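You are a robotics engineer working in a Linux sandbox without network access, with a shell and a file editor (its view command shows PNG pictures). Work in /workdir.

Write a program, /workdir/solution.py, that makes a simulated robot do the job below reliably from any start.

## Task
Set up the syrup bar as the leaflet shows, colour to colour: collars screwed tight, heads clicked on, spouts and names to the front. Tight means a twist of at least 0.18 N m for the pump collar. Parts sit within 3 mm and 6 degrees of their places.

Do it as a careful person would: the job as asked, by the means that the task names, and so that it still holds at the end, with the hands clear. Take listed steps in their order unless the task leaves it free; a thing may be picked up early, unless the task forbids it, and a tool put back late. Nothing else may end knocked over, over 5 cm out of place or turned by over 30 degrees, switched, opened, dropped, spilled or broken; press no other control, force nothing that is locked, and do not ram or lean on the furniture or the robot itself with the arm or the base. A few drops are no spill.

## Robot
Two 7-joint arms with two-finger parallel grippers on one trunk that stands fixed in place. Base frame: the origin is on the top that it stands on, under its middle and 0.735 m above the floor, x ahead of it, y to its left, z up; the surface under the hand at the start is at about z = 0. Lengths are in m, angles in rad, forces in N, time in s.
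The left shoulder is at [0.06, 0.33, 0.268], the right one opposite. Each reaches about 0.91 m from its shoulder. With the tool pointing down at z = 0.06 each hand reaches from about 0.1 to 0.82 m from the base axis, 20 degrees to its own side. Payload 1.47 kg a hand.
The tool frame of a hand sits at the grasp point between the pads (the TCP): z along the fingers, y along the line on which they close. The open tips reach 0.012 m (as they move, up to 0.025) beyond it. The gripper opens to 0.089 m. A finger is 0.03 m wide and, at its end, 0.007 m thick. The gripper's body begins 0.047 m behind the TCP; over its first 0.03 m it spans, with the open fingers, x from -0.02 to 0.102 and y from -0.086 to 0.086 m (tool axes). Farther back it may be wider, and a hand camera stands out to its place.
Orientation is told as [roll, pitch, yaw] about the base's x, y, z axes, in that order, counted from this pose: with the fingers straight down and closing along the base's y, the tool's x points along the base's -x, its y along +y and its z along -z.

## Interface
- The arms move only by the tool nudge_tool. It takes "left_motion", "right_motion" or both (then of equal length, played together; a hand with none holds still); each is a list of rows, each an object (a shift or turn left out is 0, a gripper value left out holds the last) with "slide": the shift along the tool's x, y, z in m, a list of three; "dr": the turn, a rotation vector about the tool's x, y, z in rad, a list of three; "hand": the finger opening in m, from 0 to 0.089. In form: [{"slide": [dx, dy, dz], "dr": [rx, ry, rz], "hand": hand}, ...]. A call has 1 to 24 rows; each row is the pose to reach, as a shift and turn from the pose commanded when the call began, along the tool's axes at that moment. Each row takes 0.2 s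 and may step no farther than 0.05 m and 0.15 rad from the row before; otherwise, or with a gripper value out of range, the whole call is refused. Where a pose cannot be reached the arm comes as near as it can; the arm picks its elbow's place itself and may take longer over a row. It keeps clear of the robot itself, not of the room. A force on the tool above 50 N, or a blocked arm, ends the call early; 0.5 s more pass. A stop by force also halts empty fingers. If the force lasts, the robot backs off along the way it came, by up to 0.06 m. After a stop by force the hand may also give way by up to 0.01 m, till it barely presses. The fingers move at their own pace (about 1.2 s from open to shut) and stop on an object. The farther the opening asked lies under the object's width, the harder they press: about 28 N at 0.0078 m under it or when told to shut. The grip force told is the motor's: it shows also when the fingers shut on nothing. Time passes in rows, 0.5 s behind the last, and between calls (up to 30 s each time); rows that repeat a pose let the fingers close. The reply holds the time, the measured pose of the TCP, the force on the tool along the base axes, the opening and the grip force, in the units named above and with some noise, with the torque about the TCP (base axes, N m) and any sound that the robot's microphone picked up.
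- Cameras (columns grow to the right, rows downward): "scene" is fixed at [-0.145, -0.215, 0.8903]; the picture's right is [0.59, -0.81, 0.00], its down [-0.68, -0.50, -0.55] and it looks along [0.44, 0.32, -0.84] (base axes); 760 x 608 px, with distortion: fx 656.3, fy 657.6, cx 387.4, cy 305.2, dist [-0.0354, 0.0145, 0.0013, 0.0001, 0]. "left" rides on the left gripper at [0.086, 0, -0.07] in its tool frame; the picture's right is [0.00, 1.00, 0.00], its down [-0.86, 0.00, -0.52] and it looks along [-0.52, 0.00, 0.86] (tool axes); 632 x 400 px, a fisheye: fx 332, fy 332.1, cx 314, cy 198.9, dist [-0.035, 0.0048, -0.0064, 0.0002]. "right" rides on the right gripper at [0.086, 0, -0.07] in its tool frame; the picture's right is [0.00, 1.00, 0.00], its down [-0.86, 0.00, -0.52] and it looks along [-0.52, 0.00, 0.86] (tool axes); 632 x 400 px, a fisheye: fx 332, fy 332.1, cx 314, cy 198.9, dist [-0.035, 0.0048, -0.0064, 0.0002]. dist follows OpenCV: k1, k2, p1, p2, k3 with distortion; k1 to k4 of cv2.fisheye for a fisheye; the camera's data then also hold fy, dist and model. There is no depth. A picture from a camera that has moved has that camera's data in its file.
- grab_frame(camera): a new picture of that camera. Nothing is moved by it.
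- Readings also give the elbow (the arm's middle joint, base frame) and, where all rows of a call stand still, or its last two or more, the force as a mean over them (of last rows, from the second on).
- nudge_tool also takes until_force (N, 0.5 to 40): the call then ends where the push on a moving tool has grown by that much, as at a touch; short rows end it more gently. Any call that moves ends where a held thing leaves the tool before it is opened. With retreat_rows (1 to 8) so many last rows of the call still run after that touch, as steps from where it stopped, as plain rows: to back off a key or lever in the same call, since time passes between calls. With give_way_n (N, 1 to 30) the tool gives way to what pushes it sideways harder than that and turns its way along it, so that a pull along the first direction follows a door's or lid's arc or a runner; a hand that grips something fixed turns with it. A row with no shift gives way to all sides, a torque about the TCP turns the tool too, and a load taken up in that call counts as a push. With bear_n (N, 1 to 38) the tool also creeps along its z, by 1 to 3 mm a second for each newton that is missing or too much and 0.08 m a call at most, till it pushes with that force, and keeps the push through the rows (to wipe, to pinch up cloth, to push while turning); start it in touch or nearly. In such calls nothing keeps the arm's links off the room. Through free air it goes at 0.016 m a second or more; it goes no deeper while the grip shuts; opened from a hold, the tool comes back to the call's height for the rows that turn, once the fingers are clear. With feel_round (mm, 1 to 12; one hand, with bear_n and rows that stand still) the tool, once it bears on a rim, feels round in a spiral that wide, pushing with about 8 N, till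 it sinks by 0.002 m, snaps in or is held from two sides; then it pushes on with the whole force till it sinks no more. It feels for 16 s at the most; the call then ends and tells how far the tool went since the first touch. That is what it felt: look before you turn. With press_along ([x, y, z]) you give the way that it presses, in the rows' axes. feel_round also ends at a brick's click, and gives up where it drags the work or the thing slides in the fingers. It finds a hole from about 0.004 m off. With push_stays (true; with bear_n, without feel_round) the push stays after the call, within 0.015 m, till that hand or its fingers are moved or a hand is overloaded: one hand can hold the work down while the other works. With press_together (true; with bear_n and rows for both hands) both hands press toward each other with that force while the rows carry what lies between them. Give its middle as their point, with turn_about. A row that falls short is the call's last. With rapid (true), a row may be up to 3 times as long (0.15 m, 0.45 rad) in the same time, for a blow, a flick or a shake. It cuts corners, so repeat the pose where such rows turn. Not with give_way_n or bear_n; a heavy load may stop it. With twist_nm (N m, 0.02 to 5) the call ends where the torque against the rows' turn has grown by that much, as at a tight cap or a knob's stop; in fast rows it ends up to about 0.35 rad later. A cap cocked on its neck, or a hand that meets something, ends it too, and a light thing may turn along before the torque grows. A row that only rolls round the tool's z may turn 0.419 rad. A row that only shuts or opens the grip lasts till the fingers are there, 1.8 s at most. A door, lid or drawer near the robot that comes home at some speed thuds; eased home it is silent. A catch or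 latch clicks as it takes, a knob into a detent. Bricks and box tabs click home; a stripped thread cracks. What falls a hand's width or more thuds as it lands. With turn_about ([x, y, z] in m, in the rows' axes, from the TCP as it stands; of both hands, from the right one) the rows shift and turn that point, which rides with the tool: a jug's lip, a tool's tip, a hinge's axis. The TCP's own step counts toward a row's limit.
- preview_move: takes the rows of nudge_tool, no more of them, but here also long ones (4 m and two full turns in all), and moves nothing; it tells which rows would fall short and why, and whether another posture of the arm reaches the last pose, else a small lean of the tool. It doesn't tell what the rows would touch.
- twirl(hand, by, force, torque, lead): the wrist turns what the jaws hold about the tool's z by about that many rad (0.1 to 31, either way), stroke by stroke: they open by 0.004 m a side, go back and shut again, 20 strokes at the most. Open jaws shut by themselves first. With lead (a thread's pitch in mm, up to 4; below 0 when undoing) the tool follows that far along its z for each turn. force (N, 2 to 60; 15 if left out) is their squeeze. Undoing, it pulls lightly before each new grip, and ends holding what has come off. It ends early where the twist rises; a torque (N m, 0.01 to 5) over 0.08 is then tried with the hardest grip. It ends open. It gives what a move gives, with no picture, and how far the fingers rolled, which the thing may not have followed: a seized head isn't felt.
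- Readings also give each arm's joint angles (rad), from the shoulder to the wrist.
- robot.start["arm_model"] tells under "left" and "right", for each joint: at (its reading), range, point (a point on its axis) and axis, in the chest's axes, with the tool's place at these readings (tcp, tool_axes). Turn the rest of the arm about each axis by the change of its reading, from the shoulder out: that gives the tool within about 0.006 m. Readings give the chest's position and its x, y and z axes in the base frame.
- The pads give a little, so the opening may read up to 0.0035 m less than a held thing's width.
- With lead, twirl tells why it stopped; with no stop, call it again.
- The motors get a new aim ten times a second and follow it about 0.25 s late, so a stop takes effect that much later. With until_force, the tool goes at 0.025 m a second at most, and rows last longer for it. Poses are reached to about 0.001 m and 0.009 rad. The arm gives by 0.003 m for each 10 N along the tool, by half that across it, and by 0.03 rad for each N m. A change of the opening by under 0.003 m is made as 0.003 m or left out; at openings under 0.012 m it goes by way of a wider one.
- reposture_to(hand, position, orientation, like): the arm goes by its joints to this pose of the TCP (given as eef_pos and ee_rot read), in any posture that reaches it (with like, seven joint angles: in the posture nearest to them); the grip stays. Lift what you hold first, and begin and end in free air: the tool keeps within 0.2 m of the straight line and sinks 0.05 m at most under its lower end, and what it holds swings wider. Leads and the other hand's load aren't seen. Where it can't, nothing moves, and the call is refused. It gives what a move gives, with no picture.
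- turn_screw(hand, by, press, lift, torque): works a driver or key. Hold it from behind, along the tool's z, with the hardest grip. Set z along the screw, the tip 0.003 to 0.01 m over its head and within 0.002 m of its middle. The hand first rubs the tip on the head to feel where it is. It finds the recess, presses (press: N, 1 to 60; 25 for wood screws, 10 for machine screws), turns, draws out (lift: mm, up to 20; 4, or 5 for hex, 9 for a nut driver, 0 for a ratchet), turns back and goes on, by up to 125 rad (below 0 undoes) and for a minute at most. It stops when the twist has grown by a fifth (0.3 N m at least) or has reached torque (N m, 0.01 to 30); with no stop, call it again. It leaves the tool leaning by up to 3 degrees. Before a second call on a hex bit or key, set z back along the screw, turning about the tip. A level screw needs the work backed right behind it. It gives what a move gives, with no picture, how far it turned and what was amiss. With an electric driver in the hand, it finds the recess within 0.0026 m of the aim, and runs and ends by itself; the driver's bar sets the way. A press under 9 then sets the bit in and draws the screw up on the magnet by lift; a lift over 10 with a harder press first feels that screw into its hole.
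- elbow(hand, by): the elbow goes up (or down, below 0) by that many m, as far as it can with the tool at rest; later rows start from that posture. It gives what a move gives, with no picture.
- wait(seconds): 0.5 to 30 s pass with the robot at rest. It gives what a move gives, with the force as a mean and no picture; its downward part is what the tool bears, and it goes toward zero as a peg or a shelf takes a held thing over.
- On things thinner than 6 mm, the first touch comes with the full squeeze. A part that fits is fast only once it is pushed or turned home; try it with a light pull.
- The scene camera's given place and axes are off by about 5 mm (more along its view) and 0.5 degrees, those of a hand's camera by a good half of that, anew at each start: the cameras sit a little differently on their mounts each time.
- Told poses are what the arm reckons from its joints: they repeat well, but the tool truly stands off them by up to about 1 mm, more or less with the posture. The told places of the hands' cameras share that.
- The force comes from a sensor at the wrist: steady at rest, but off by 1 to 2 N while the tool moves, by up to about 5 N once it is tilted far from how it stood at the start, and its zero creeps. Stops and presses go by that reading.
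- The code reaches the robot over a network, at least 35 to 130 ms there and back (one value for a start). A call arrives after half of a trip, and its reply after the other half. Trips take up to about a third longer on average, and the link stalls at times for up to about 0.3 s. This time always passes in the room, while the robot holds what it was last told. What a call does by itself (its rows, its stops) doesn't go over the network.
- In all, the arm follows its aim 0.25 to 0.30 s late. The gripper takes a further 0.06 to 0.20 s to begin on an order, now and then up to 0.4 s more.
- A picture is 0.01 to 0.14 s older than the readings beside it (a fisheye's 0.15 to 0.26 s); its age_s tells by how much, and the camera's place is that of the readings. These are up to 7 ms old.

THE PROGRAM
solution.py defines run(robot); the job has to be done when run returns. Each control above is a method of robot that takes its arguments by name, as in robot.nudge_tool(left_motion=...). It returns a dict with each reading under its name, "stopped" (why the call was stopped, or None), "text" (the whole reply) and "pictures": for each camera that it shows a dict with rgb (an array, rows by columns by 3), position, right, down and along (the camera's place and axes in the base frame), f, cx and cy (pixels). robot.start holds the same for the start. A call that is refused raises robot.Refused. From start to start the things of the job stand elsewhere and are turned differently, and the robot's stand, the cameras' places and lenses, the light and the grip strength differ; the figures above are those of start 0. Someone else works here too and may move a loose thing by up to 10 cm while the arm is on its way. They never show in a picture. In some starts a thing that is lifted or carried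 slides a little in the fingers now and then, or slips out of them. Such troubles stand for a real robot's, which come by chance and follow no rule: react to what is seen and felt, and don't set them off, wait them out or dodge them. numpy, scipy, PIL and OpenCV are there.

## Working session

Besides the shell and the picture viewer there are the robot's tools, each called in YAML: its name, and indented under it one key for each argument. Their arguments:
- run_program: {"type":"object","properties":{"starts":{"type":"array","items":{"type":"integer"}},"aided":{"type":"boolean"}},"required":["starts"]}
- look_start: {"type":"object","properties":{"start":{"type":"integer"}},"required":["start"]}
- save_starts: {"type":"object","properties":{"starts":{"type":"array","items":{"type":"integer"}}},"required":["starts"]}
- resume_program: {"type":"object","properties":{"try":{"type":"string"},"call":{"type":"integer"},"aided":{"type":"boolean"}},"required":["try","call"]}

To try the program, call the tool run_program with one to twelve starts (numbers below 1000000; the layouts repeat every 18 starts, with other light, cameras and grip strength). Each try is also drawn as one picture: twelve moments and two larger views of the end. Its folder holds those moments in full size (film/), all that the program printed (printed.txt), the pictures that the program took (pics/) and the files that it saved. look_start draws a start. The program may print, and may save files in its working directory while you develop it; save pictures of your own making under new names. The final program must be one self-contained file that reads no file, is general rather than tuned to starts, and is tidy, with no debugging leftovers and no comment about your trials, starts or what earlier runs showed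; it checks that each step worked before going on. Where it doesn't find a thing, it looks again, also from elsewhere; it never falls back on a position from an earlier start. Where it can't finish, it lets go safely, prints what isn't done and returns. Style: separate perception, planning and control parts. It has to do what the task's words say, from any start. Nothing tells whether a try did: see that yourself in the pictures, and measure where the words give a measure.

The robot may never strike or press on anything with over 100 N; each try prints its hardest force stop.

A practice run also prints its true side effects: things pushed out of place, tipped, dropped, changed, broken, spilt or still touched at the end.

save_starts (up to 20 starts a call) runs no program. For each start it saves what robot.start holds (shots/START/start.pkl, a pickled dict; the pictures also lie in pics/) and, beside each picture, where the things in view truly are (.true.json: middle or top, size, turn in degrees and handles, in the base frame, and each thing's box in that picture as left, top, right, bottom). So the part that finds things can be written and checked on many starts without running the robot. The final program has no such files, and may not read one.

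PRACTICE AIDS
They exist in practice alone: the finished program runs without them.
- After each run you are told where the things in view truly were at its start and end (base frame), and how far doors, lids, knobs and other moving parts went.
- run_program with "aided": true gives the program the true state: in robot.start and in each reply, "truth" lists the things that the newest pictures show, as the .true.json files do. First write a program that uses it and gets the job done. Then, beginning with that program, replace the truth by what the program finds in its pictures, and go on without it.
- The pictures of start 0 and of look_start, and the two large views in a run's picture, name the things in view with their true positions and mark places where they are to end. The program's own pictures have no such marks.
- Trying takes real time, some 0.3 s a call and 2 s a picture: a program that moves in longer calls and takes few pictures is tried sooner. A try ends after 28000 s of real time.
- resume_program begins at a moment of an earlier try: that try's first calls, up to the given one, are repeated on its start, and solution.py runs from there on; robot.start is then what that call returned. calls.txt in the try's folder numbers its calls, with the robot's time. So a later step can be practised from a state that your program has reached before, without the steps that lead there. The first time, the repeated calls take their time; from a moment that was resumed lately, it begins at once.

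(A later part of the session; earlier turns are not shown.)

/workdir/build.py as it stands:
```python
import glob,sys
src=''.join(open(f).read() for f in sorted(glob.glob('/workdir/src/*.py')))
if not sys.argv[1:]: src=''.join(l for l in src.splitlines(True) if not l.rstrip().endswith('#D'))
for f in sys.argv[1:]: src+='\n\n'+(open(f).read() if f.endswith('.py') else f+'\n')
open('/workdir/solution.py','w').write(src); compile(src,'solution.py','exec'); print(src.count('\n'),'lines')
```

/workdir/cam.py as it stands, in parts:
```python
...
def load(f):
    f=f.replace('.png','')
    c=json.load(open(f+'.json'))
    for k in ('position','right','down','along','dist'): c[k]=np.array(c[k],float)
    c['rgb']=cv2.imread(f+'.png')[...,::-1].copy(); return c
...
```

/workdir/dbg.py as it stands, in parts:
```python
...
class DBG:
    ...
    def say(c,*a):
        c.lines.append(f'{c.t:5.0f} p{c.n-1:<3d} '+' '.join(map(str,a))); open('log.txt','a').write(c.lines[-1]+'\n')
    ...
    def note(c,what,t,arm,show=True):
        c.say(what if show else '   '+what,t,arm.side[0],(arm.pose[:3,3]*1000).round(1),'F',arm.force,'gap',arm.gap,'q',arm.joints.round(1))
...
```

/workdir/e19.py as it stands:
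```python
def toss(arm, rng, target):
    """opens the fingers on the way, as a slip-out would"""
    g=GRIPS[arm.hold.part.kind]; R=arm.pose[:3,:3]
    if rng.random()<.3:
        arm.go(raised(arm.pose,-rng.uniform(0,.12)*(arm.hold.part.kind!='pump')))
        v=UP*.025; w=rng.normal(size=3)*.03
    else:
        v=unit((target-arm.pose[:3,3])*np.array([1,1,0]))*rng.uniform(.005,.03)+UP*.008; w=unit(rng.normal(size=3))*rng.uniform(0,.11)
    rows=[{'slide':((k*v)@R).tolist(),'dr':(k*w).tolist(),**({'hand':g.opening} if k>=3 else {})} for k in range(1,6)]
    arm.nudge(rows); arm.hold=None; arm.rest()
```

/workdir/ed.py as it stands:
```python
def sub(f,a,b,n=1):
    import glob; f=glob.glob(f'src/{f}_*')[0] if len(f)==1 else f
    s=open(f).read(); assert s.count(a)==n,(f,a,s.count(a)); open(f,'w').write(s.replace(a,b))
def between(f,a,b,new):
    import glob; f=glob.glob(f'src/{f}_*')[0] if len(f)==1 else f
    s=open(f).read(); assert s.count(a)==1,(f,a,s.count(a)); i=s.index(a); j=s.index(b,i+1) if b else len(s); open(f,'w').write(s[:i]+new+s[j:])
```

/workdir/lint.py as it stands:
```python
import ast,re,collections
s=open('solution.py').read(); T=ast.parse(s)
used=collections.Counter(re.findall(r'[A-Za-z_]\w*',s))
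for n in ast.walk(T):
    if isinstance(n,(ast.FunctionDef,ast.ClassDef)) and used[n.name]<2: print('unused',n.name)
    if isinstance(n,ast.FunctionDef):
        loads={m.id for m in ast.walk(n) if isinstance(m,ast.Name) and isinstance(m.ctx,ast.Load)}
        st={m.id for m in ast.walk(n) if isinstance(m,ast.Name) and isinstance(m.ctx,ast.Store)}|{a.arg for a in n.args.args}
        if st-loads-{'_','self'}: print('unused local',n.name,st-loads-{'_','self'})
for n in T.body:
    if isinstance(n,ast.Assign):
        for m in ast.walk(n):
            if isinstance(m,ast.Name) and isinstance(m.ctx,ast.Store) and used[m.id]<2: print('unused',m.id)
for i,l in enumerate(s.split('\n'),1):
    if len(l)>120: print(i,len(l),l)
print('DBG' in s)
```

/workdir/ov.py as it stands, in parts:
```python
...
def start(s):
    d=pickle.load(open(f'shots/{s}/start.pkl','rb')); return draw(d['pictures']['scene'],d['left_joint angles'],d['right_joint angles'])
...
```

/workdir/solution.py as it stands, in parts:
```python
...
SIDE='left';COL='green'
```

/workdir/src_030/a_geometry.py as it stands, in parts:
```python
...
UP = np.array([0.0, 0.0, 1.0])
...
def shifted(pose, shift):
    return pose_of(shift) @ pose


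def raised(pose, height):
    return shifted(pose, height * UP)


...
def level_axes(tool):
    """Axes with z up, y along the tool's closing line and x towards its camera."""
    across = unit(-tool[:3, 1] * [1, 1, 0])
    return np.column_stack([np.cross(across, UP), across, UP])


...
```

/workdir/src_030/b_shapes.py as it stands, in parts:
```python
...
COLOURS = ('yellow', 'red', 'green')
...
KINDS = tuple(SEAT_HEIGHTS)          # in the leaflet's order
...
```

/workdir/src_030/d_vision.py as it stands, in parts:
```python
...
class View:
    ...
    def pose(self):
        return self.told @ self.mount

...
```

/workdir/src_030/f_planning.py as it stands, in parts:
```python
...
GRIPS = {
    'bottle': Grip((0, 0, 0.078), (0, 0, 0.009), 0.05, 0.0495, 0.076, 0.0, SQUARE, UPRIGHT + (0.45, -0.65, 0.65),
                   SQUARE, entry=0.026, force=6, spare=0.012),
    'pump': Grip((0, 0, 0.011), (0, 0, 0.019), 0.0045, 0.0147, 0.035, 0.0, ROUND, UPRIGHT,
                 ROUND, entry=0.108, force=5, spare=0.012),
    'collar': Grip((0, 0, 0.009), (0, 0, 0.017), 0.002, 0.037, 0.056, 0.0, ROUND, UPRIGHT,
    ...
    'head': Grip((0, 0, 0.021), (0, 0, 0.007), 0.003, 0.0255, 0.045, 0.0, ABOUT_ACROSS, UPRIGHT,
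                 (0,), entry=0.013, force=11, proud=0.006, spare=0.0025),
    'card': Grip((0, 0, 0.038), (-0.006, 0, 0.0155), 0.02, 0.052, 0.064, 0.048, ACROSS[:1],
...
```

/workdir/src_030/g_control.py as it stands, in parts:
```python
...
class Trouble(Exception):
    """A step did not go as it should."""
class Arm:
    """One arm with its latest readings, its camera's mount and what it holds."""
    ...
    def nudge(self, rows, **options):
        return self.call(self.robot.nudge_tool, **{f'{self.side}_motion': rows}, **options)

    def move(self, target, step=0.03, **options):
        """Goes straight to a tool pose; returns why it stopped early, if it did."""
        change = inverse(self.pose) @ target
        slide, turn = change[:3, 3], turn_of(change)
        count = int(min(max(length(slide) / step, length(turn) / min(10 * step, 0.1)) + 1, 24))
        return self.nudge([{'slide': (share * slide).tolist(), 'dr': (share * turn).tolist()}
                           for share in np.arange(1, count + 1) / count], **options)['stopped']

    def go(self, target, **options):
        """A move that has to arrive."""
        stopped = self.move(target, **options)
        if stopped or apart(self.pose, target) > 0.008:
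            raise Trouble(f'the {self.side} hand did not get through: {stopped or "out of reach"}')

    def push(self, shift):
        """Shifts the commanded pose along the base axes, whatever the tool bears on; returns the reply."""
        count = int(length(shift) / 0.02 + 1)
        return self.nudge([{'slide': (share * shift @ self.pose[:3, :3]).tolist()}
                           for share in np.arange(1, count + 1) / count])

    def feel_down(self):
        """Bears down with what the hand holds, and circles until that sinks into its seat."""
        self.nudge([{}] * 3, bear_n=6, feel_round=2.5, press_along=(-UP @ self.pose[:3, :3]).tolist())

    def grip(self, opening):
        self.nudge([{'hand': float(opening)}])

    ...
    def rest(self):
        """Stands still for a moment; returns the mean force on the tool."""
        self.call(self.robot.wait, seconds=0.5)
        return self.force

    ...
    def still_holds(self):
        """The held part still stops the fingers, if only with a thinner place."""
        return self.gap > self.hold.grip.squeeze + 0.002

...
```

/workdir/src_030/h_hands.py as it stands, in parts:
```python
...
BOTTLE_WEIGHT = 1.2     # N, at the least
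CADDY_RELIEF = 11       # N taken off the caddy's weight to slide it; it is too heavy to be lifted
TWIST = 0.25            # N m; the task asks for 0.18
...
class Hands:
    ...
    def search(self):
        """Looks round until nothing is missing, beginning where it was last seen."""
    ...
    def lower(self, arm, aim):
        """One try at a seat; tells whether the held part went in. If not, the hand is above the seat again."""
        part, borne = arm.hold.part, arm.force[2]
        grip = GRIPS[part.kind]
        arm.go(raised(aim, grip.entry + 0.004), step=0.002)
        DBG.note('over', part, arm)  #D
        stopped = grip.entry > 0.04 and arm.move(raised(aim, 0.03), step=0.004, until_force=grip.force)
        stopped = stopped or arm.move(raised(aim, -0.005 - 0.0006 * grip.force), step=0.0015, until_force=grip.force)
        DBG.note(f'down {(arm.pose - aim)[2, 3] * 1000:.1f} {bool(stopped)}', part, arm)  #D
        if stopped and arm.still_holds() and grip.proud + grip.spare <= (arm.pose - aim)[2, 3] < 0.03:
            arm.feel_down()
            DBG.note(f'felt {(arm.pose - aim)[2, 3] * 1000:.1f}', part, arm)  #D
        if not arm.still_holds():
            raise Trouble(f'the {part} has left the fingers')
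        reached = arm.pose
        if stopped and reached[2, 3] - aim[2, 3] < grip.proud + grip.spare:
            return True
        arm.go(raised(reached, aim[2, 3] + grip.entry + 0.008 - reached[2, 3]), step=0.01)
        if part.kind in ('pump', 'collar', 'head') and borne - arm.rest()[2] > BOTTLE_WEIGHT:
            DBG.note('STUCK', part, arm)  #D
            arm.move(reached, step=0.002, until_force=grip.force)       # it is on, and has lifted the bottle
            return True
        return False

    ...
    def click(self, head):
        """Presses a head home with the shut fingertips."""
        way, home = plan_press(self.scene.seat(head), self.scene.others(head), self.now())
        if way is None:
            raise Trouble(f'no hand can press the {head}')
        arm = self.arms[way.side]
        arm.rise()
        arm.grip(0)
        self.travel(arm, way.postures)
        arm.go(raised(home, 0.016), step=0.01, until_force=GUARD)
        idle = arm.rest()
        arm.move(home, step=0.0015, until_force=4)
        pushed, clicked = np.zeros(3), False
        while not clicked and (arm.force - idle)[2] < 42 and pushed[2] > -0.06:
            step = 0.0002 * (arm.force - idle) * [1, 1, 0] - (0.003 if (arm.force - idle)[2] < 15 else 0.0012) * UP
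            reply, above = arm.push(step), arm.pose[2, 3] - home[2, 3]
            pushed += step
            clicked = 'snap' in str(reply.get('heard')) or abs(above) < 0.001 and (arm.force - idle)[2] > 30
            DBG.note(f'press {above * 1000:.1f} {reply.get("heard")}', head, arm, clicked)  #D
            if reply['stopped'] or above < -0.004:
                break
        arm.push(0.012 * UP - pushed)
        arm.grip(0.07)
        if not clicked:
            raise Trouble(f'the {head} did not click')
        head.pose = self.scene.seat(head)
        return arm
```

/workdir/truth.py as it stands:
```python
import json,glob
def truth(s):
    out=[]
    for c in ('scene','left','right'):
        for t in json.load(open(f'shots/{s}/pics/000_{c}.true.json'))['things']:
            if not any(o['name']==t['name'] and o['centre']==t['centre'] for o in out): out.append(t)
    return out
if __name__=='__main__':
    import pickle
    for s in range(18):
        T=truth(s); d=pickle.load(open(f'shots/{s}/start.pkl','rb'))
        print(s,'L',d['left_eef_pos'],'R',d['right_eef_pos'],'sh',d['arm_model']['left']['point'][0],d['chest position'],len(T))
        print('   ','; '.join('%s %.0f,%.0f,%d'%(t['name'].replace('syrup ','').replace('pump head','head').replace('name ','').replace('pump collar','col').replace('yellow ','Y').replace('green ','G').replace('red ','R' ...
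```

resume_program:
  try: "030_start211"
  call: 509
  aided: true

```text
start 211: the program ran to its end; ended at 1126 s after 65 calls; force stops 0; side effects: syrup head2 is still touched; picture: runs/033_start211/film.png
truly, at the start (base frame, m): syrup caddy middle [0.32, 0.038, 0.02], turned 9.0 degrees; yellow syrup bottle middle [0.173, 0.236, 0.061], turned 159.0 degrees; yellow syrup pump middle [0.401, 0.267, 0.088], turned -110.0 degrees; yellow name card middle [0.419, -0.199, 0.028], turned -91.0 degrees; red syrup bottle middle [0.558, 0.338, 0.061], turned 87.0 degrees; red syrup pump middle [0.443, 0.384, 0.088], turned -110.0 degrees; red name card middle [0.417, -0.279, 0.028], turned -91.0 degrees; green syrup bottle middle [0.37, 0.178, 0.061], turned 133.0 degrees; green syrup pump middle [0.422, 0.325, 0.088], turned -110.0 degrees; green name card middle [0.421, -0.119, 0.028], turned -91.0 degrees; pump collar middle [0.123, 0.013, 0.009], turned -95.0 degrees; yellow pump head middle [0.348, -0.262, 0.012], turned -106.0 degrees; pump collar middle [0.183, -0.165, 0.009], turned -128.0 degrees; red pump head middle [0.352, -0.099, 0.012], turned -94.0 degrees; pump collar middle [0.201, -0.293, 0.009], turned -131.0 degrees; green pump head middle [0.239, -0.096, 0.012], turned -65.0 degrees
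truly, at the end (base frame, m): syrup caddy middle [0.32, 0.038, 0.02], turned 9.0 degrees; yellow syrup bottle middle [0.238, 0.044, 0.075], turned -170.0 degrees; yellow syrup pump middle [0.238, 0.044, 0.104], turned -158.0 degrees; yellow name card middle [0.419, -0.199, 0.028], turned -91.0 degrees; red syrup bottle middle [0.318, 0.056, 0.075], turned -83.0 degrees; red syrup pump middle [0.317, 0.056, 0.104], turned -98.0 degrees; red name card middle [0.417, -0.279, 0.028], turned -91.0 degrees; green syrup bottle middle [0.398, 0.067, 0.075], turned 99.0 degrees; green syrup pump middle [0.397, 0.067, 0.104], turned -100.0 degrees; green name card middle [0.421, -0.119, 0.028], turned -91.0 degrees; pump collar middle [0.398, 0.067, 0.132], turned -155.0 degrees; yellow pump head middle [0.241, 0.028, 0.18], turned 9.0 degrees; pump collar middle [0.318, 0.056, 0.132], turned -102.0 degrees; red pump head middle [0.319, 0.04, 0.18], turned 9.0 degrees; pump collar middle [0.238, 0.044, 0.132], turned -167.0 degrees; green pump head middle [0.402, 0.05, 0.192], turned 10.0 degrees
0 0 4 [-0.3 -0.1 11.2] -> [ 0.1 -0.2 10.4] [-0.8  0.6  2.9] None [([0.398, 0.067, 0.104], 0, -100.0), ([0.401, 0.051, 0.189], 1, 9.0)]
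0 0 4 [ 0.2 -0.2 11.3] -> [ 0.3 -0.7 10.7] [-1.2  1.   4.4] None [([0.398, 0.067, 0.104], 0, -100.0), ([0.401, 0.05, 0.19], 1, 9.0)]
-1.5 1.2 4 [-1.2  0.6 10.7] -> [-0.8  0.5  9.8] [0.  0.3 4.2] None [([0.397, 0.068, 0.104], 0, -100.0), ([0.4, 0.052, 0.189], 1, 9.0)]
0 1 4 [ 0.3  0.  11.1] -> [ 0.8 -0.1 10.7] [-1.5  0.9  4.9] None [([0.398, 0.067, 0.104], 1, -100.0), ([0.401, 0.051, 0.189], 1, 8.0)]
1 0 4 [ 1.2 -0.7 12. ] -> [ 1.  -1.2 10.8] [-0.8  0.3  2.7] None [([0.398, 0.067, 0.104], 0, -100.0), ([0.402, 0.051, 0.189], 4, 9.0)]
0 -1 4 [ 0.7 -0.9 11.1] -> [ 0.9 -1.2 10.4] [-1.2  0.7  4.1] None [([0.398, 0.067, 0.104], 0, -100.0), ([0.401, 0.05, 0.189], 4, 9.0)]
-3 2.4 4 [-2.7  1.8 13.3] -> [-1.9  1.6 13.2] [-0.8  0.   4.3] None [([0.397, 0.067, 0.104], 0, -100.0), ([0.399, 0.053, 0.191], 4, 9.0)]
-3 0 4 [-2.2 -0.5 11.1] -> [-2.2  0.2  9.9] [ 0.5 -0.5  2.5] None [([0.396, 0.068, 0.104], 1, -100.0), ([0.398, 0.052, 0.188], 4, 9.0)]
0 3 4 [ 0.4  2.2 13. ] -> [-0.3  1.9 10.5] [-0.6 -0.8  3.1] None [([0.397, 0.069, 0.104], 1, -100.0), ([0.4, 0.053, 0.189], 3, 9.0)]
0 0 8 [ 0.9 -0.1 11.2] -> [ 1.9 -0.8  8.7] [-1.9  0.7  7.8] None [([0.398, 0.068, 0.104], 1, -100.0), ([0.402, 0.051, 0.187], 5, 9.0)]
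0 0 2 [ 0.  -0.7 10.4] -> [-0.3  0.1 10.4] [ 0.1 -0.2  0.1] None [([0.397, 0.068, 0.104], 0, -100.0), ([0.4, 0.052, 0.188], 5, 10.0)]
1 -1 4 [ 1.1 -1.4 10.9] -> [ 1.1 -1.4 10.1] [-0.8  0.5  2.8] None [([0.398, 0.067, 0.104], 0, -100.0), ([0.402, 0.05, 0.188], 5, 9.0)]
2 -2 4 [ 2.2 -2.5 11.6] -> [ 2.4 -2.5 11.4] [-0.9  0.   3. ] None [([0.398, 0.067, 0.104], 0, -100.0), ([0.403, 0.05, 0.189], 6, 10.0)]
```

```bash
cd /workdir && cat > x.py <<'EOF'
from uc import *
rows=[]
for run,n,col,over,depth,r0,r1,r2 in pickle.load(open('heads.pkl','rb')):
    g=lambda r,k:next((o for o in r['truth'] if o['name']==f'{col} {k}'),None)
    h,p,h2,p2=g(r1,'pump head'),g(r1,'syrup pump'),g(r2,'pump head'),g(r2,'syrup pump')
    T=r1['tools'][r1['cam']]; a=np.radians(h['yaw']); o=np.array(h['centre'])+.016*np.array([-np.sin(a),np.cos(a),0])+(over-T[:3,3])
    e=((o-p['centre'])@level_axes(T)*1000)[:2]
    rows.append((depth,run[-3:],col[:3],r1['cam'][0],e.round(1),h['tilt'],p['tilt'],int((h['yaw']-p['yaw'])%90),'->',h2['foot_top_z'][0],h2['tilt'],p2['foot_top_z'][1],'held' if r2['load'] else ''))
for r in sorted(rows,key=lambda r:r[0]): print(*r)
EOF
python3 x.py | sed 's/  */ /g' | paste - - | column -t -s$'\t'
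```

```text
bash: column: command not found
```

```bash
cd /workdir && python3 x.py | sed 's/  */ /g; s/0\.1\([0-9]\)/1\1/g'
```

```text
5.1 194 gre l [ 0.1 -0.3] 0 0 82 -> 172 0 18 
5.3 169 red l [ 0.7 -0.7] 0 0 62 -> 173 0 18 
5.5 176 red l [-0.1 -0.8] 0 0 23 -> 172 1 18 
5.5 191 red l [0. 0.2] 0 0 21 -> 173 0 18 
5.6 174 gre l [0.3 0.3] 1 0 8 -> 172 1 18 
5.8 168 red l [0.9 1.6] 0 0 67 -> 173 0 18 
5.8 191 yel l [0.3 0. ] 0 0 51 -> 173 1 18 
5.9 174 red l [1.4 1. ] 1 0 7 -> 173 0 18 
5.9 184 gre r [ 0.3 -0.7] 0 0 87 -> 173 0 18 
5.9 190 gre l [ 0.6 -1.4] 0 0 65 -> 173 0 18 
5.9 194 yel r [ 0.1 -0.2] 0 0 56 -> 173 1 18 
6.0 170 red l [0. 0.7] 0 0 80 -> 173 0 18 
6.0 181 gre r [-0.6 -0.5] 0 0 3 -> 172 1 18 
6.0 184 yel l [1.2 0.3] 1 0 83 -> 173 0 18 
6.0 190 red l [ 1.1 -0.5] 0 0 39 -> 173 1 18 
6.0 194 red l [-0.2 -0.2] 0 0 24 -> 173 0 18 
6.0 197 yel l [-0.4 -0.5] 0 0 55 -> 173 0 18 
6.1 151 gre l [ 1. -0.2] 0 0 38 -> 173 1 18 
6.1 176 yel r [0.1 0. ] 0 0 86 -> 173 0 18 
6.1 180 gre l [-0.6 0.7] 0 0 0 -> 173 0 18 
6.1 180 yel l [-0.1 0.6] 0 0 19 -> 172 0 18 
6.2 121 red r [ 0. -0.5] 0 0 78 -> 173 0 18 
6.2 162 yel l [0.7 0.2] 0 0 89 -> 173 1 18 
6.2 169 gre l [1.1 0.1] 0 0 5 -> 172 1 18 
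6.2 170 gre l [0.5 0.4] 1 0 80 -> 173 1 18 
6.2 190 yel l [-0.2 -0.1] 1 0 17 -> 173 1 18 
6.3 151 yel l [ 0.4 -0.1] 0 0 65 -> 173 0 18 
6.3 162 gre l [-0.2 -0.7] 0 0 84 -> 173 0 18 
6.3 169 yel l [1.3 0.4] 0 0 34 -> 173 0 18 
6.3 177 red l [ 0.3 -0.4] 0 0 29 -> 173 0 18 
6.3 193 yel l [ 0.4 -0.7] 0 0 78 -> 173 0 18 
6.3 197 red l [ 1.2 -0.1] 0 0 24 -> 173 0 18 
6.4 165 yel l [0.6 1.7] 0 0 79 -> 173 0 18 
6.4 176 gre l [-0.4 -0.3] 1 0 54 -> 173 0 18 
6.4 187 yel l [0.8 0.8] 0 0 2 -> 173 0 18 
6.5 165 red l [0.1 0.3] 0 0 77 -> 173 0 18 
6.5 181 yel l [0.1 0.6] 0 0 30 -> 174 0 18 
6.5 193 red r [ 0.7 -0.6] 0 0 17 -> 173 1 18 
6.5 197 gre l [ 0.4 -0.3] 0 0 51 -> 173 0 18 
6.6 121 yel r [-0.3 -0.9] 0 0 75 -> 173 0 18 
6.6 187 gre l [0.3 0.2] 0 0 27 -> 173 0 18 
6.7 151 red l [0.4 0.8] 0 0 3 -> 173 0 18 
6.7 179 gre l [ 0.4 -0.2] 0 0 56 -> 173 0 18 
6.7 188 gre l [-1. -0.4] 1 0 52 -> 173 1 18 
6.8 168 gre l [-0.8 -0.3] 0 0 7 -> 173 0 18 
6.8 179 red l [ 0.6 -0.7] 0 0 22 -> 173 0 18 
6.8 182 yel r [0.3 0.8] 0 0 21 -> 173 0 18 
6.9 177 gre l [-1. 0.3] 0 0 55 -> 173 0 18 
6.9 179 yel l [ 1.4 -0.5] 0 0 23 -> 173 0 18 
6.9 180 red l [-0.8 -0.3] 0 0 9 -> 174 0 18 
6.9 182 gre l [-0. 0.8] 0 0 35 -> 173 1 18 
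7.1 182 red l [1.7 0.1] 0 0 28 -> 173 0 18 
7.5 188 yel r [ 0.8 -0.3] 0 0 81 -> 174 0 18 
7.6 184 red l [-0.9 0.5] 0 0 54 -> 174 0 18 
7.6 185 yel l [-0.9 0.5] 0 0 5 -> 174 1 18 
7.7 185 red l [-0.3 -0.1] 0 0 11 -> 174 0 18 
7.8 121 gre l [0.4 0.2] 0 0 9 -> 173 0 18 
7.8 191 gre l [ 1.6 -0.1] 0 0 54 -> 174 0 18 
7.9 174 yel l [0.3 0. ] 6 0 43 -> 172 7 18 
7.9 188 red r [-0. 1.3] 0 0 15 -> 173 1 18 
8.0 177 yel l [ 0.2 -0.1] 0 0 44 -> 173 0 18 
8.0 181 red l [1. 0.5] 0 0 84 -> 174 0 18 
8.1 165 gre l [-0.2 1.2] 0 0 71 -> 173 0 18 
8.1 168 yel l [1.9 0.6] 0 0 64 -> 175 0 18 
8.1 170 yel r [ 1.4 -0.6] 2 0 51 -> 175 1 18 
8.2 187 red l [ 1.9 -0. ] 0 0 68 -> 175 0 18 
8.4 185 gre l [-0.2 0.8] 1 0 34 -> 174 0 18 
8.5 162 red l [0.4 0.5] 0 0 59 -> 174 1 18 
8.6 193 gre l [ 0.4 -0.4] 0 0 16 -> 174 0 18 
8.9 170 yel r [0.8 0.8] 1 0 51 -> 188 2 18 held
9.0 165 gre l [0.8 1.4] 1 0 72 -> 188 0 18 held
9.0 170 yel r [ 0.9 -0.7] 2 0 50 -> 188 1 18 held
9.1 170 yel r [ 1.3 -0.4] 5 0 50 -> 187 5 18 held
9.2 177 yel l [0.7 1. ] 0 0 44 -> 188 0 18 held
9.3 170 yel r [1.1 0.3] 0 0 49 -> 188 0 18 held
9.3 185 yel l [-0.1 0.4] 1 0 4 -> 188 0 18 held
9.3 188 red r [-0.7 -0.4] 0 0 15 -> 0.352 0 18 held
9.4 170 yel r [ 1.3 -0.8] 0 0 51 -> 188 0 18 held
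9.4 188 red r [0.3 0.3] 0 0 15 -> 188 0 18 held
9.5 187 red l [ 0.4 -0.2] 0 0 68 -> 187 0 18 held
9.6 188 red r [-1.3 0.1] 0 0 15 -> 188 0 18 held
9.7 188 red r [0.3 0. ] 1 0 15 -> 187 0 18 held
9.8 170 yel r [-0.6 -0.1] 2 0 50 -> 0.352 2 18 held
9.8 170 yel r [2.2 0.5] 5 0 50 -> 187 7 18 held
10.0 185 yel l [ 1.3 -0.5] 0 0 5 -> 188 0 18 held
10.2 170 yel r [3.2 0.7] 9 0 49 -> 185 11 18 held
10.3 170 yel r [ 1.5 -1.4] 7 0 51 -> 186 9 18 held
10.4 185 yel l [0.8 0.3] 0 0 5 -> 188 0 18 held
10.4 187 red l [0.3 0.4] 0 0 68 -> 188 0 18 held
10.6 188 red r [-0.9 -0.5] 0 0 15 -> 188 1 18 held
10.7 188 red r [-1.2 0.5] 1 0 15 -> 187 1 18 held
10.8 174 yel l [0.1 0.3] 0 0 43 -> 188 1 18 held
10.8 188 red r [-0.6 0. ] 1 0 15 -> 187 1 18 held
10.9 174 yel l [ 0.5 -0.3] 2 0 44 -> 186 6 18 held
11.0 188 red r [0.4 0.5] 1 0 15 -> 187 0 18 held
11.1 174 yel l [0.4 0.3] 1 0 43 -> 187 2 18 held
11.2 170 yel r [2.1 0.4] 2 0 51 -> 188 5 18 held
11.7 170 yel r [1.6 0.8] 0 0 51 -> 188 2 18 held
13.9 170 yel r [ 0.4 -0.3] 11 0 50 -> 185 10 18 held
```

```bash
cd /workdir && cat > e23.py <<'EOF'
def run(robot):
    arm=Arm(robot,SIDE); top=arm.pose.copy(); P=raised(top,-.017)
    def tr():
        r=robot.grab_frame(camera=SIDE)
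        return [(o['centre'],o['tilt'],o['yaw']) for o in r['truth'] if o['name'].startswith(COL) and ('pump' in o['name'])]
    for dx,dy,f in [(0,0,6),(0,0,6),(-1.3,.3,6),(0,1,6),(1,0,6),(0,-1,6),(-2.5,0,6),(-1,2,6),(1,-1,6),(0,0,11),(2,-1,6),(2,-2,6),(3,-2,6)]:
        a=shifted(top,(dx/1000,dy/1000,0)); arm.go(a,step=.002); t0=tr()
        s=arm.move(raised(a,-.024),step=.0015,until_force=f); z0=((arm.pose-P)[:3,3]*1000).round(1); t1=tr()
        arm.grip(.029); t=tr()
        print(dx,dy,f,t0,z0,t1[1],'->',arm.gap,t[1])
        if t[1][1]>15: break
        arm.go(raised(P,t[1][0][2]-.179),step=.002); arm.grip(0)
        arm.go(raised(arm.pose,top[2,3]-arm.pose[2,3]),step=.01)
EOF
python3 build.py dbg.py e23.py "SIDE='left';COL='green'"
```

```text
2433 lines
```

resume_program:
  try: "030_start211"
  call: 509
  aided: true

```text
start 211: the program ran to its end; ended at 1028 s after 6 calls; force stops 0; side effects: none; picture: runs/034_start211/film.png
truly, at the start (base frame, m): syrup caddy middle [0.32, 0.038, 0.02], turned 9.0 degrees; yellow syrup bottle middle [0.173, 0.236, 0.061], turned 159.0 degrees; yellow syrup pump middle [0.401, 0.267, 0.088], turned -110.0 degrees; yellow name card middle [0.419, -0.199, 0.028], turned -91.0 degrees; red syrup bottle middle [0.558, 0.338, 0.061], turned 87.0 degrees; red syrup pump middle [0.443, 0.384, 0.088], turned -110.0 degrees; red name card middle [0.417, -0.279, 0.028], turned -91.0 degrees; green syrup bottle middle [0.37, 0.178, 0.061], turned 133.0 degrees; green syrup pump middle [0.422, 0.325, 0.088], turned -110.0 degrees; green name card middle [0.421, -0.119, 0.028], turned -91.0 degrees; pump collar middle [0.123, 0.013, 0.009], turned -95.0 degrees; yellow pump head middle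 [0.348, -0.262, 0.012], turned -106.0 degrees; pump collar middle [0.183, -0.165, 0.009], turned -128.0 degrees; red pump head middle [0.352, -0.099, 0.012], turned -94.0 degrees; pump collar middle [0.201, -0.293, 0.009], turned -131.0 degrees; green pump head middle [0.239, -0.096, 0.012], turned -65.0 degrees
truly, at the end (base frame, m): syrup caddy middle [0.32, 0.038, 0.02], turned 9.0 degrees; yellow syrup bottle middle [0.238, 0.044, 0.075], turned -170.0 degrees; yellow syrup pump middle [0.238, 0.044, 0.104], turned -158.0 degrees; yellow name card middle [0.419, -0.199, 0.028], turned -91.0 degrees; red syrup bottle middle [0.318, 0.056, 0.075], turned -83.0 degrees; red syrup pump middle [0.317, 0.056, 0.104], turned -98.0 degrees; red name card middle [0.417, -0.279, 0.028], turned -91.0 degrees; green syrup bottle middle [0.397, 0.067, 0.075], turned 99.0 degrees; green syrup pump middle [0.397, 0.068, 0.104], turned -100.0 degrees; green name card middle [0.421, -0.119, 0.028], turned -91.0 degrees; pump collar middle [0.397, 0.067, 0.132], turned -155.0 degrees; yellow pump head middle [0.241, 0.028, 0.18], turned 9.0 degrees; pump collar middle [0.318, 0.056, 0.132], turned -102.0 degrees; red pump head middle [0.319, 0.04, 0.18], turned 8.0 degrees; pump collar middle [0.238, 0.044, 0.132], turned -168.0 degrees; green pump head middle [0.457, -0.073, 0.018], turned -24.0 degrees
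0 0 6 [([0.397, 0.068, 0.104], 0, -100.0), ([0.401, 0.051, 0.196], 1, 9.0)] [ 0.  -0.2 11.3] ([0.401, 0.051, 0.19], 1, 9.0) -> 0.0292 ([0.466, -0.068, 0.021], 113, -139.0)
```

```bash
cd /workdir && cat > e23.py <<'EOF'
def run(robot):
    arm=Arm(robot,SIDE); top=arm.pose.copy(); P=raised(top,-.017)
    def tr():
        r=robot.grab_frame(camera=SIDE)
        return [(o['centre'],o['foot_top_z'][0],o['tilt']) for o in r['truth'] if o['name'].startswith(COL) and ('pump' in o['name'])]
    A=np.linspace(0,4*np.pi,21); env=np.minimum(1,np.minimum(A,4*np.pi-A)/1.2); mouth=[0,0,.028]
    S={'circle':lambda:[{'slide':[.0012*e*np.cos(a),.0012*e*np.sin(a),0],'dr':[0,0,.06*e*(-1)**k]} for k,(a,e) in enumerate(zip(A,env))],
       'cone':lambda:[{'dr':[.045*e*np.cos(a),.045*e*np.sin(a),0]} for a,e in zip(A,env)],
       'still':lambda:[{}]*8}
    for dx,dy in [(-1.3,.3),(-1.8,.3),(-1.3,.8),(-.8,.3),(-1.3,-.2),(-1.8,.8)]:
        a=shifted(top,(dx/1000,dy/1000,0)); arm.go(a,step=.002)
        s=arm.move(raised(a,-.024),step=.0015,until_force=3); print(dx,dy,((arm.pose-P)[:3,3]*1000).round(1),arm.force)
        arm.go(raised(arm.pose,top[2,3]-arm.pose[2,3]),step=.01)
    for dx,dy,f,k in [(-1.3,.3,4,'cone'),(-1.3,.3,4,'circle'),(0,0,4,'cone'),(0,0,4,'circle'),(-1.3,.3,8,'still'),(-1.3,.3,12,'still'),(-1.3,.3,16,'still')]:
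        a=shifted(top,(dx/1000,dy/1000,0)); arm.go(a,step=.002)
        s=arm.move(raised(a,-.024),step=.0015,until_force=3); z0=((arm.pose-P)[:3,3]*1000).round(1)
        down=-UP@arm.pose[:3,:3]
        r=arm.nudge(S[k]()+[{}]*2,bear_n=f,press_along=down.tolist(),turn_about=mouth)
        print(dx,dy,f,k,z0,'->',((arm.pose-P)[:3,3]*1000).round(1),arm.force,r['stopped'],tr())
        arm.go(raised(arm.pose,top[2,3]-arm.pose[2,3]),step=.01)
EOF
python3 build.py dbg.py e23.py "SIDE='left';COL='green'"
```

```text
2440 lines
```

resume_program:
  try: "030_start211"
  call: 509
  aided: true

```text
start 211: the program crashed; ended at 1101 s after 53 calls; force stops 0; side effects: syrup head2 is still touched; picture: runs/035_start211/film.png
truly, at the start (base frame, m): syrup caddy middle [0.32, 0.038, 0.02], turned 9.0 degrees; yellow syrup bottle middle [0.173, 0.236, 0.061], turned 159.0 degrees; yellow syrup pump middle [0.401, 0.267, 0.088], turned -110.0 degrees; yellow name card middle [0.419, -0.199, 0.028], turned -91.0 degrees; red syrup bottle middle [0.558, 0.338, 0.061], turned 87.0 degrees; red syrup pump middle [0.443, 0.384, 0.088], turned -110.0 degrees; red name card middle [0.417, -0.279, 0.028], turned -91.0 degrees; green syrup bottle middle [0.37, 0.178, 0.061], turned 133.0 degrees; green syrup pump middle [0.422, 0.325, 0.088], turned -110.0 degrees; green name card middle [0.421, -0.119, 0.028], turned -91.0 degrees; pump collar middle [0.123, 0.013, 0.009], turned -95.0 degrees; yellow pump head middle [0.348, -0.262, 0.012], turned -106.0 degrees; pump collar middle [0.183, -0.165, 0.009], turned -128.0 degrees; red pump head middle [0.352, -0.099, 0.012], turned -94.0 degrees; pump collar middle [0.201, -0.293, 0.009], turned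 -131.0 degrees; green pump head middle [0.239, -0.096, 0.012], turned -65.0 degrees
truly, at the end (base frame, m): syrup caddy middle [0.32, 0.038, 0.02], turned 9.0 degrees; yellow syrup bottle middle [0.238, 0.044, 0.075], turned -170.0 degrees; yellow syrup pump middle [0.238, 0.044, 0.104], turned -158.0 degrees; yellow name card middle [0.419, -0.199, 0.028], turned -91.0 degrees; red syrup bottle middle [0.318, 0.056, 0.075], turned -83.0 degrees; red syrup pump middle [0.317, 0.056, 0.104], turned -98.0 degrees; red name card middle [0.417, -0.279, 0.028], turned -91.0 degrees; green syrup bottle middle [0.397, 0.068, 0.075], turned 99.0 degrees; green syrup pump middle [0.397, 0.069, 0.104], turned -100.0 degrees; green name card middle [0.421, -0.119, 0.028], turned -91.0 degrees; pump collar middle [0.397, 0.069, 0.132], turned -155.0 degrees; yellow pump head middle [0.241, 0.028, 0.18], turned 9.0 degrees; pump collar middle [0.318, 0.056, 0.132], turned -102.0 degrees; red pump head middle [0.319, 0.04, 0.18], turned 8.0 degrees; pump collar middle [0.238, 0.044, 0.132], turned -167.0 degrees; green pump head middle [0.399, 0.053, 0.184], turned 9.0 degrees
-1.3 0.3 [-1.1  0.1 10.8] [0.  0.  0.2]
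-1.8 0.3 [-1.2  0.  11. ] [0.  0.4 0.2]
-1.3 0.8 [-0.7  0.8 11. ] [ 0.  -0.2  0.2]
-0.8 0.3 [-0.4 -0.2 11.1] [-0.3  0.4  0.2]
-1.3 -0.2 [-1.  -0.5 11. ] [-0.4  0.1  0.2]
-1.8 0.8 [-1.1  0.3 10.8] [ 0.  -0.3 -0.1]
-1.3 0.3 4 cone [-1.  -0.2 11.3] -> [-0.4 -0.2 10.4] [-0.9  0.5  3. ] None [([0.397, 0.067, 0.104], 0.028, 0), ([0.4, 0.051, 0.189], 0.177, 1)]
-1.3 0.3 4 circle [-0.7 -0.1 11. ] -> [-0.6  0.3  9.7] [-0.3  0.7  2.9] None [([0.397, 0.067, 0.104], 0.028, 0), ([0.4, 0.051, 0.189], 0.176, 1)]
0 0 4 cone [ 0.4 -0.4 11.2] -> [ 0.  -0.1 10.3] [-1.   0.5  3.1] None [([0.398, 0.067, 0.104], 0.028, 0), ([0.401, 0.051, 0.189], 0.176, 2)]
0 0 4 circle [ 0.7 -0.2 11.2] -> [ 0.8 -0.3 10.4] [-0.9  0.6  2.6] None [([0.398, 0.067, 0.104], 0.028, 0), ([0.402, 0.051, 0.189], 0.176, 2)]
-1.3 0.3 8 still [-0.7 -0.1 10.7] -> [ 0.1 -0.8 10.1] [-1.6  1.7  9.3] None [([0.397, 0.067, 0.104], 0.028, 0), ([0.401, 0.051, 0.189], 0.175, 2)]
-1.3 0.3 12 still [-0.7 -0.3 10.9] -> [ 0.3 -1.   8.6] [-2.4  1.7 11.9] None [([0.398, 0.067, 0.104], 0.028, 0), ([0.401, 0.051, 0.187], 0.173, 4)]
-1.3 0.3 16 still [-1.  -0.1 10.9] -> [ 0.3 -1.4  6. ] [-2.7  1.5 15.8] None [([0.398, 0.067, 0.104], 0.028, 0), ([0.401, 0.051, 0.184], 0.169, 6)]
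Traceback (most recent call last):
  File "solution.py", line 2437, in run
    arm.go(raised(arm.pose,top[2,3]-arm.pose[2,3]),step=.01)
    ~~~~~~^^^^^^^^^^^^^^^^^^^^^^^^^^^^^^^^^^^^^^^^^^^^^^^^^^
  File "solution.py", line 1649, in go
    raise Trouble(f'the {self.side} hand did not get through: {stopped or "out of reach"}')
<run_path>.Trouble: the left hand did not get through: out of reach
```

```bash
cd /workdir && cat > e23.py <<'EOF'
def run(robot):
    arm=Arm(robot,SIDE); top=arm.pose.copy(); P=raised(top,-.017)
    def tr():
        r=robot.grab_frame(camera=SIDE)
        return [(o['centre'],o['foot_top_z'][0],o['tilt']) for o in r['truth'] if o['name'].startswith(COL) and ('pump' in o['name'])]
    idle=arm.rest()
    s=arm.move(raised(top,-.024),step=.0015,until_force=4); print(((arm.pose-P)[:3,3]*1000).round(1))
    for k in range(16):
        F=arm.force-idle
        if F[2]>25: break
        r=arm.push(.0006*F*[1,1,0]-.0008*UP)
        print(((arm.pose-P)[:3,3]*1000).round(1),(arm.force-idle).round(1),r.get('heard'),tr())
    arm.grip(.045); print(tr())
EOF
python3 build.py dbg.py e23.py "SIDE='left';COL='green'"
```

```text
2433 lines
```

resume_program:
  try: "030_start211"
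  call: 509
  aided: true

```text
start 211: the program ran to its end; ended at 1042 s after 36 calls; force stops 0; side effects: none; picture: runs/036_start211/film.png
truly, at the start (base frame, m): syrup caddy middle [0.32, 0.038, 0.02], turned 9.0 degrees; yellow syrup bottle middle [0.173, 0.236, 0.061], turned 159.0 degrees; yellow syrup pump middle [0.401, 0.267, 0.088], turned -110.0 degrees; yellow name card middle [0.419, -0.199, 0.028], turned -91.0 degrees; red syrup bottle middle [0.558, 0.338, 0.061], turned 87.0 degrees; red syrup pump middle [0.443, 0.384, 0.088], turned -110.0 degrees; red name card middle [0.417, -0.279, 0.028], turned -91.0 degrees; green syrup bottle middle [0.37, 0.178, 0.061], turned 133.0 degrees; green syrup pump middle [0.422, 0.325, 0.088], turned -110.0 degrees; green name card middle [0.421, -0.119, 0.028], turned -91.0 degrees; pump collar middle [0.123, 0.013, 0.009], turned -95.0 degrees; yellow pump head middle [0.348, -0.262, 0.012], turned -106.0 degrees; pump collar middle [0.183, -0.165, 0.009], turned -128.0 degrees; red pump head middle [0.352, -0.099, 0.012], turned -94.0 degrees; pump collar middle [0.201, -0.293, 0.009], turned -131.0 degrees; green pump head middle [0.239, -0.096, 0.012], turned -65.0 degrees
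truly, at the end (base frame, m): syrup caddy middle [0.32, 0.038, 0.02], turned 9.0 degrees; yellow syrup bottle middle [0.238, 0.044, 0.075], turned -170.0 degrees; yellow syrup pump middle [0.238, 0.044, 0.104], turned -158.0 degrees; yellow name card middle [0.419, -0.199, 0.028], turned -91.0 degrees; red syrup bottle middle [0.318, 0.056, 0.075], turned -83.0 degrees; red syrup pump middle [0.317, 0.056, 0.104], turned -98.0 degrees; red name card middle [0.417, -0.279, 0.028], turned -91.0 degrees; green syrup bottle middle [0.397, 0.067, 0.075], turned 99.0 degrees; green syrup pump middle [0.397, 0.068, 0.104], turned -100.0 degrees; green name card middle [0.421, -0.119, 0.028], turned -91.0 degrees; pump collar middle [0.397, 0.067, 0.132], turned -155.0 degrees; yellow pump head middle [0.241, 0.028, 0.18], turned 9.0 degrees; pump collar middle [0.318, 0.056, 0.132], turned -102.0 degrees; red pump head middle [0.319, 0.04, 0.18], turned 8.0 degrees; pump collar middle [0.238, 0.044, 0.132], turned -168.0 degrees; green pump head middle [0.4, 0.052, 0.186], turned 9.0 degrees
[-0.3 -0.1 11.1]
[-0.3 -0.2 11.1] [-0.8  0.3  2.5] None [([0.397, 0.068, 0.104], 0.028, 0), ([0.401, 0.051, 0.19], 0.178, 1)]
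[-1.7  0.4 11. ] [ 0.5 -0.5  2.4] None [([0.397, 0.068, 0.104], 0.028, 0), ([0.399, 0.051, 0.19], 0.178, 0)]
[-1.2  0.3 10.7] [-0.2  0.1  4.3] None [([0.397, 0.068, 0.104], 0.028, 0), ([0.4, 0.051, 0.19], 0.177, 0)]
[-0.6  0.  10.6] [-1.1  0.7  6.4] None [([0.397, 0.068, 0.104], 0.028, 0), ([0.4, 0.051, 0.19], 0.177, 1)]
[-1.   0.3 10.4] [0.4 0.3 5.6] None [([0.397, 0.068, 0.104], 0.028, 0), ([0.4, 0.051, 0.189], 0.177, 0)]
[-0.8  0.3 10.3] [-1.3  0.3  7.6] None [([0.397, 0.068, 0.104], 0.028, 0), ([0.4, 0.051, 0.189], 0.177, 0)]
[-1.   0.3 10.2] [-0.7  0.9  8.7] None [([0.397, 0.068, 0.104], 0.028, 0), ([0.4, 0.051, 0.189], 0.177, 0)]
[-1.   0.3 10.1] [-0.3  0.8  8.9] None [([0.397, 0.068, 0.104], 0.028, 0), ([0.4, 0.051, 0.189], 0.177, 0)]
[-1.4  0.6  9.1] [ 0.6 -0.7  8.7] None [([0.397, 0.068, 0.104], 0.028, 0), ([0.4, 0.052, 0.188], 0.176, 0)]
[-1.3  0.4  8.8] [-0.3  0.6 10.2] None [([0.397, 0.068, 0.104], 0.028, 0), ([0.4, 0.052, 0.188], 0.176, 0)]
[-1.4  0.6  8.8] [ 0.3 -0.5 10.2] None [([0.397, 0.068, 0.104], 0.028, 0), ([0.4, 0.052, 0.188], 0.176, 0)]
[-1.2  0.5  6.7] [0.2 0.8 9.2] None [([0.397, 0.068, 0.104], 0.028, 0), ([0.4, 0.052, 0.186], 0.173, 1)]
[-1.3  0.7  6.7] [ 0.3 -0.4 10.7] None [([0.397, 0.068, 0.104], 0.028, 0), ([0.399, 0.052, 0.186], 0.173, 0)]
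[-1.1  0.4  6.6] [-0.7  1.3 12.4] None [([0.397, 0.068, 0.104], 0.028, 0), ([0.4, 0.052, 0.186], 0.173, 0)]
[-1.2  0.6  6.6] [-0.4  0.1 12.3] None [([0.397, 0.068, 0.104], 0.028, 0), ([0.4, 0.052, 0.186], 0.173, 0)]
[-1.1  0.6  6.5] [-0.7  0.3 13.7] None [([0.397, 0.068, 0.104], 0.028, 0), ([0.4, 0.052, 0.186], 0.173, 0)]
[([0.397, 0.068, 0.104], 0.028, 0), ([0.4, 0.052, 0.186], 0.173, 0)]
```

```bash
cd /workdir && grep -h " press " runs/028_start185/log.txt | sed 's/ gap.*//; s/  */ /g' | head -24 | cut -d' ' -f4- ; echo; grep -h -B1 "p[0-9]* *press .*snap" runs/02[38]*/log.txt | grep -v reply | grep -c snap;  grep -h -E "^ *[0-9]+ p[0-9]+ {1,2}press" runs/02[378]*/log.txt | grep -v snap | cut -c1-120; python3 - <<'EOF'
import glob,re
F=[]
for f in glob.glob('runs/02[38]*/log.txt'):
    L=[l for l in open(f) if ' press ' in l]
    for a,b in zip(L,L[1:]):
        if 'snap' in b: F.append((float(re.search(r'F \[(.*?)\]',a)[1].split()[2]),float(a.split()[3]),float(b.split()[3])))
F.sort(); print(F[:6],F[-6:])
EOF
```

```text
press 6.3 None red head l [274.2 92.2 222.1] F [-0.7 1.1 5.5]
press 6.2 None red head l [274.7 91.7 222. ] F [-1.4 1.9 10.7]
press 5.7 None red head l [275. 91.8 221.5] F [-1.9 2.8 15.5]
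press 5.7 None red head l [275. 92.4 221.5] F [-2.2 1.3 16.8]
press 5.7 None red head l [274.8 92.2 221.5] F [-1.6 2.2 17.2]
press 5.3 None red head l [274.8 92.5 221.1] F [-2.2 1.5 19.5]
press 5.3 None red head l [274.6 92.3 221.1] F [-1.4 2.2 19.8]
press 4.9 None red head l [274.8 92.7 220.7] F [-1.8 1.4 22.8]
press 4.6 None red head l [274.5 92.5 220.4] F [-1.2 2.7 24.3]
press 4.5 None red head l [274.7 92.7 220.3] F [-1.9 1.7 24.6]
press 4.0 None red head l [274.7 92.7 219.8] F [-1.6 1.4 27.4]
press 4.0 None red head l [274.8 92.7 219.8] F [-1.6 1.2 27.4]
press -0.0 snap red head l [274.3 93. 215.8] F [ 0. -1.4 23.5]
press 6.8 None green head l [196. 107.7 222.6] F [-0.8 1. 5.9]
press 6.6 None green head l [196.1 107.2 222.4] F [-0.9 1.8 10.6]
press 6.1 None green head l [196.3 107.7 221.9] F [-1.3 2.1 13.8]
press 5.6 None green head l [196. 107.8 221.4] F [-1.6 2.3 18.9]
press 5.3 None green head l [196. 107.7 221.1] F [-2. 2.8 20.8]
press 5.0 None green head l [195.8 107.7 220.8] F [-0.7 1.5 20.7]
press 5.0 None green head l [195.7 107.6 220.8] F [-0.8 2.2 22.5]
press 4.7 None green head l [196.3 107.6 220.5] F [-2.6 2.1 25.5]
press 4.5 None green head l [195.9 107.7 220.3] F [-2.1 1.9 26.9]
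press 4.3 None green head l [195.1 107.8 220.1] F [-0.3 2.4 28.3]
press 4.2 None green head l [195.4 108. 220. ] F [-0.7 1.2 28.3]

69
[(13.2, 1.8, 0.0), (13.7, 2.0, 0.3), (13.7, 4.9, 0.4), (13.8, 1.7, 0.2), (14.0, 2.1, 0.5), (14.1, 4.4, 1.3)] [(28.6, 4.3, 0.1), (28.7, 4.3, -0.0), (29.1, 3.8, -0.5), (29.3, 4.1, -0.4), (29.4, 3.9, -0.3), (30.2, 4.5, 0.1)]
```

```bash
cd /workdir && cat > x2.py <<'EOF'
from ed import *
sub('g','''    def feel_down(self):''','''    def press(self, idle, most, lowest):
        """Presses down step by step, giving way sideways, until a force or a height is reached or something snaps.

        Returns the shift of the commanded pose, and whether it snapped.
        """
        pushed, snapped = np.zeros(3), False
        while not snapped and (self.force - idle)[2] < most and self.pose[2, 3] > lowest and pushed[2] > -0.06:
            force = self.force - idle
            step = 0.00025 * force * [1, 1, 0] - (0.003 if force[2] < most - 27 else 0.0012) * UP
            reply = self.push(step)
            pushed, snapped = pushed + step, 'snap' in str(reply.get('heard'))
            if reply['stopped']:
                break
        return pushed, snapped

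    def feel_down(self):''')
between('h',"        pushed, clicked = np.zeros(3), False","        arm.push(0.012 * UP - pushed)",'''        pushed, snapped = arm.press(idle, CLICK_FORCE, home[2, 3] - 0.004)
        clicked = snapped or abs(arm.pose[2, 3] - home[2, 3]) < 0.0015 and (arm.force - idle)[2] > CLICK_FORCE
        DBG.note(f'press {(arm.pose - home)[2, 3] * 1000:.1f} {snapped}', head, arm)  #D
''')
between('h',"        part, borne = arm.hold.part, arm.force[2]","            DBG.note('STUCK'",'''        part, idle, pushed = arm.hold.part, arm.force, np.zeros(3)
        grip = GRIPS[part.kind]
        deep_enough = aim[2, 3] + grip.proud + grip.spare
        arm.go(raised(aim, grip.entry + 0.004), step=0.002)
        DBG.note('over', part, arm)  #D
        stopped = grip.entry > 0.04 and arm.move(raised(aim, 0.03), step=0.004, until_force=grip.force)
        stopped = stopped or arm.move(raised(aim, -0.005 - 0.0006 * grip.force), step=0.0015, until_force=grip.force)
        DBG.note(f'down {(arm.pose - aim)[2, 3] * 1000:.1f} {bool(stopped)}', part, arm)  #D
        if stopped and arm.still_holds() and deep_enough <= arm.pose[2, 3] < aim[2, 3] + 0.03:
            if part.kind == 'head':
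                pushed, _ = arm.press(idle, STEM_FORCE, deep_enough - grip.spare / 2)
            else:
                arm.feel_down()
            DBG.note(f'felt {(arm.pose - aim)[2, 3] * 1000:.1f}', part, arm)  #D
        if not arm.still_holds():
            raise Trouble(f'the {part} has left the fingers')
        reached = arm.pose
        if stopped and reached[2, 3] < deep_enough:
            return True
        arm.push(-pushed * UP)
        arm.go(raised(reached, aim[2, 3] + grip.entry + 0.008 - reached[2, 3]), step=0.01)
        if part.kind in ('pump', 'collar', 'head') and (idle - arm.rest())[2] > BOTTLE_WEIGHT:
''')
sub('h','''CADDY_RELIEF = 11 ''','''STEM_FORCE = 18         # N, at the most, to slide a head on to its stem
CLICK_FORCE = 42        # N, at the most, to click it home
CADDY_RELIEF = 11 ''')
sub('f',"entry=0.013, force=11,","entry=0.013, force=4,")
EOF
python3 x2.py && python3 build.py && python3 lint.py && grep -n "heard\|snap\|def nudge" mock.py | head; (timeout 200 python3 mock.py 1 3 2>&1 | tail -5)
```

```text
2314 lines
unused __str__
False
19:    def nudge_tool(s,left_motion=None,right_motion=None,until_force=None,**k):
34:                    else: s.F[h]=UP*30; extra={'heard':'snap'}
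The syrup bar is set up.
1 done 15 time 884 calls 401 looks 100 cpu 14 [] caR2.2
The syrup bar is set up.
3 done 15 time 805 calls 363 looks 94 cpu 12 [] boL1.9
```

```bash
cd /workdir && cat > e24.py <<'EOF'
_toss=set(); _rng=None
def _picked(arm):
    p=arm.hold.part
    if p in _toss:
        _toss.discard(p); h=arm.hold; toss(arm,_rng,DBG.job.scene.caddy.pose[:3,3]); arm.grip(h.grip.squeeze); arm.hold=h; DBG.say('TOSSED',p); raise Trouble(f'tossed {p}')
DBG.picked=_picked
def _resume(self):
    global _rng
    _rng=np.random.default_rng(int(self.hands.robot.start['pictures']['left']['rgb'].sum())+SEED)
    for kind,chance in zip(KINDS,(.5,.6,.7,1,1)):
        if _rng.random()<chance: _toss.add(self.scene.parts[kind][_rng.choice(COLOURS)])
DBG.resume=_resume
_print=print
def print(*a):
    if 'slipped' not in str(a[0]): _print(*a)
EOF
python3 build.py dbg.py e19.py e24.py 'SEED=3'
```

```text
2463 lines
```

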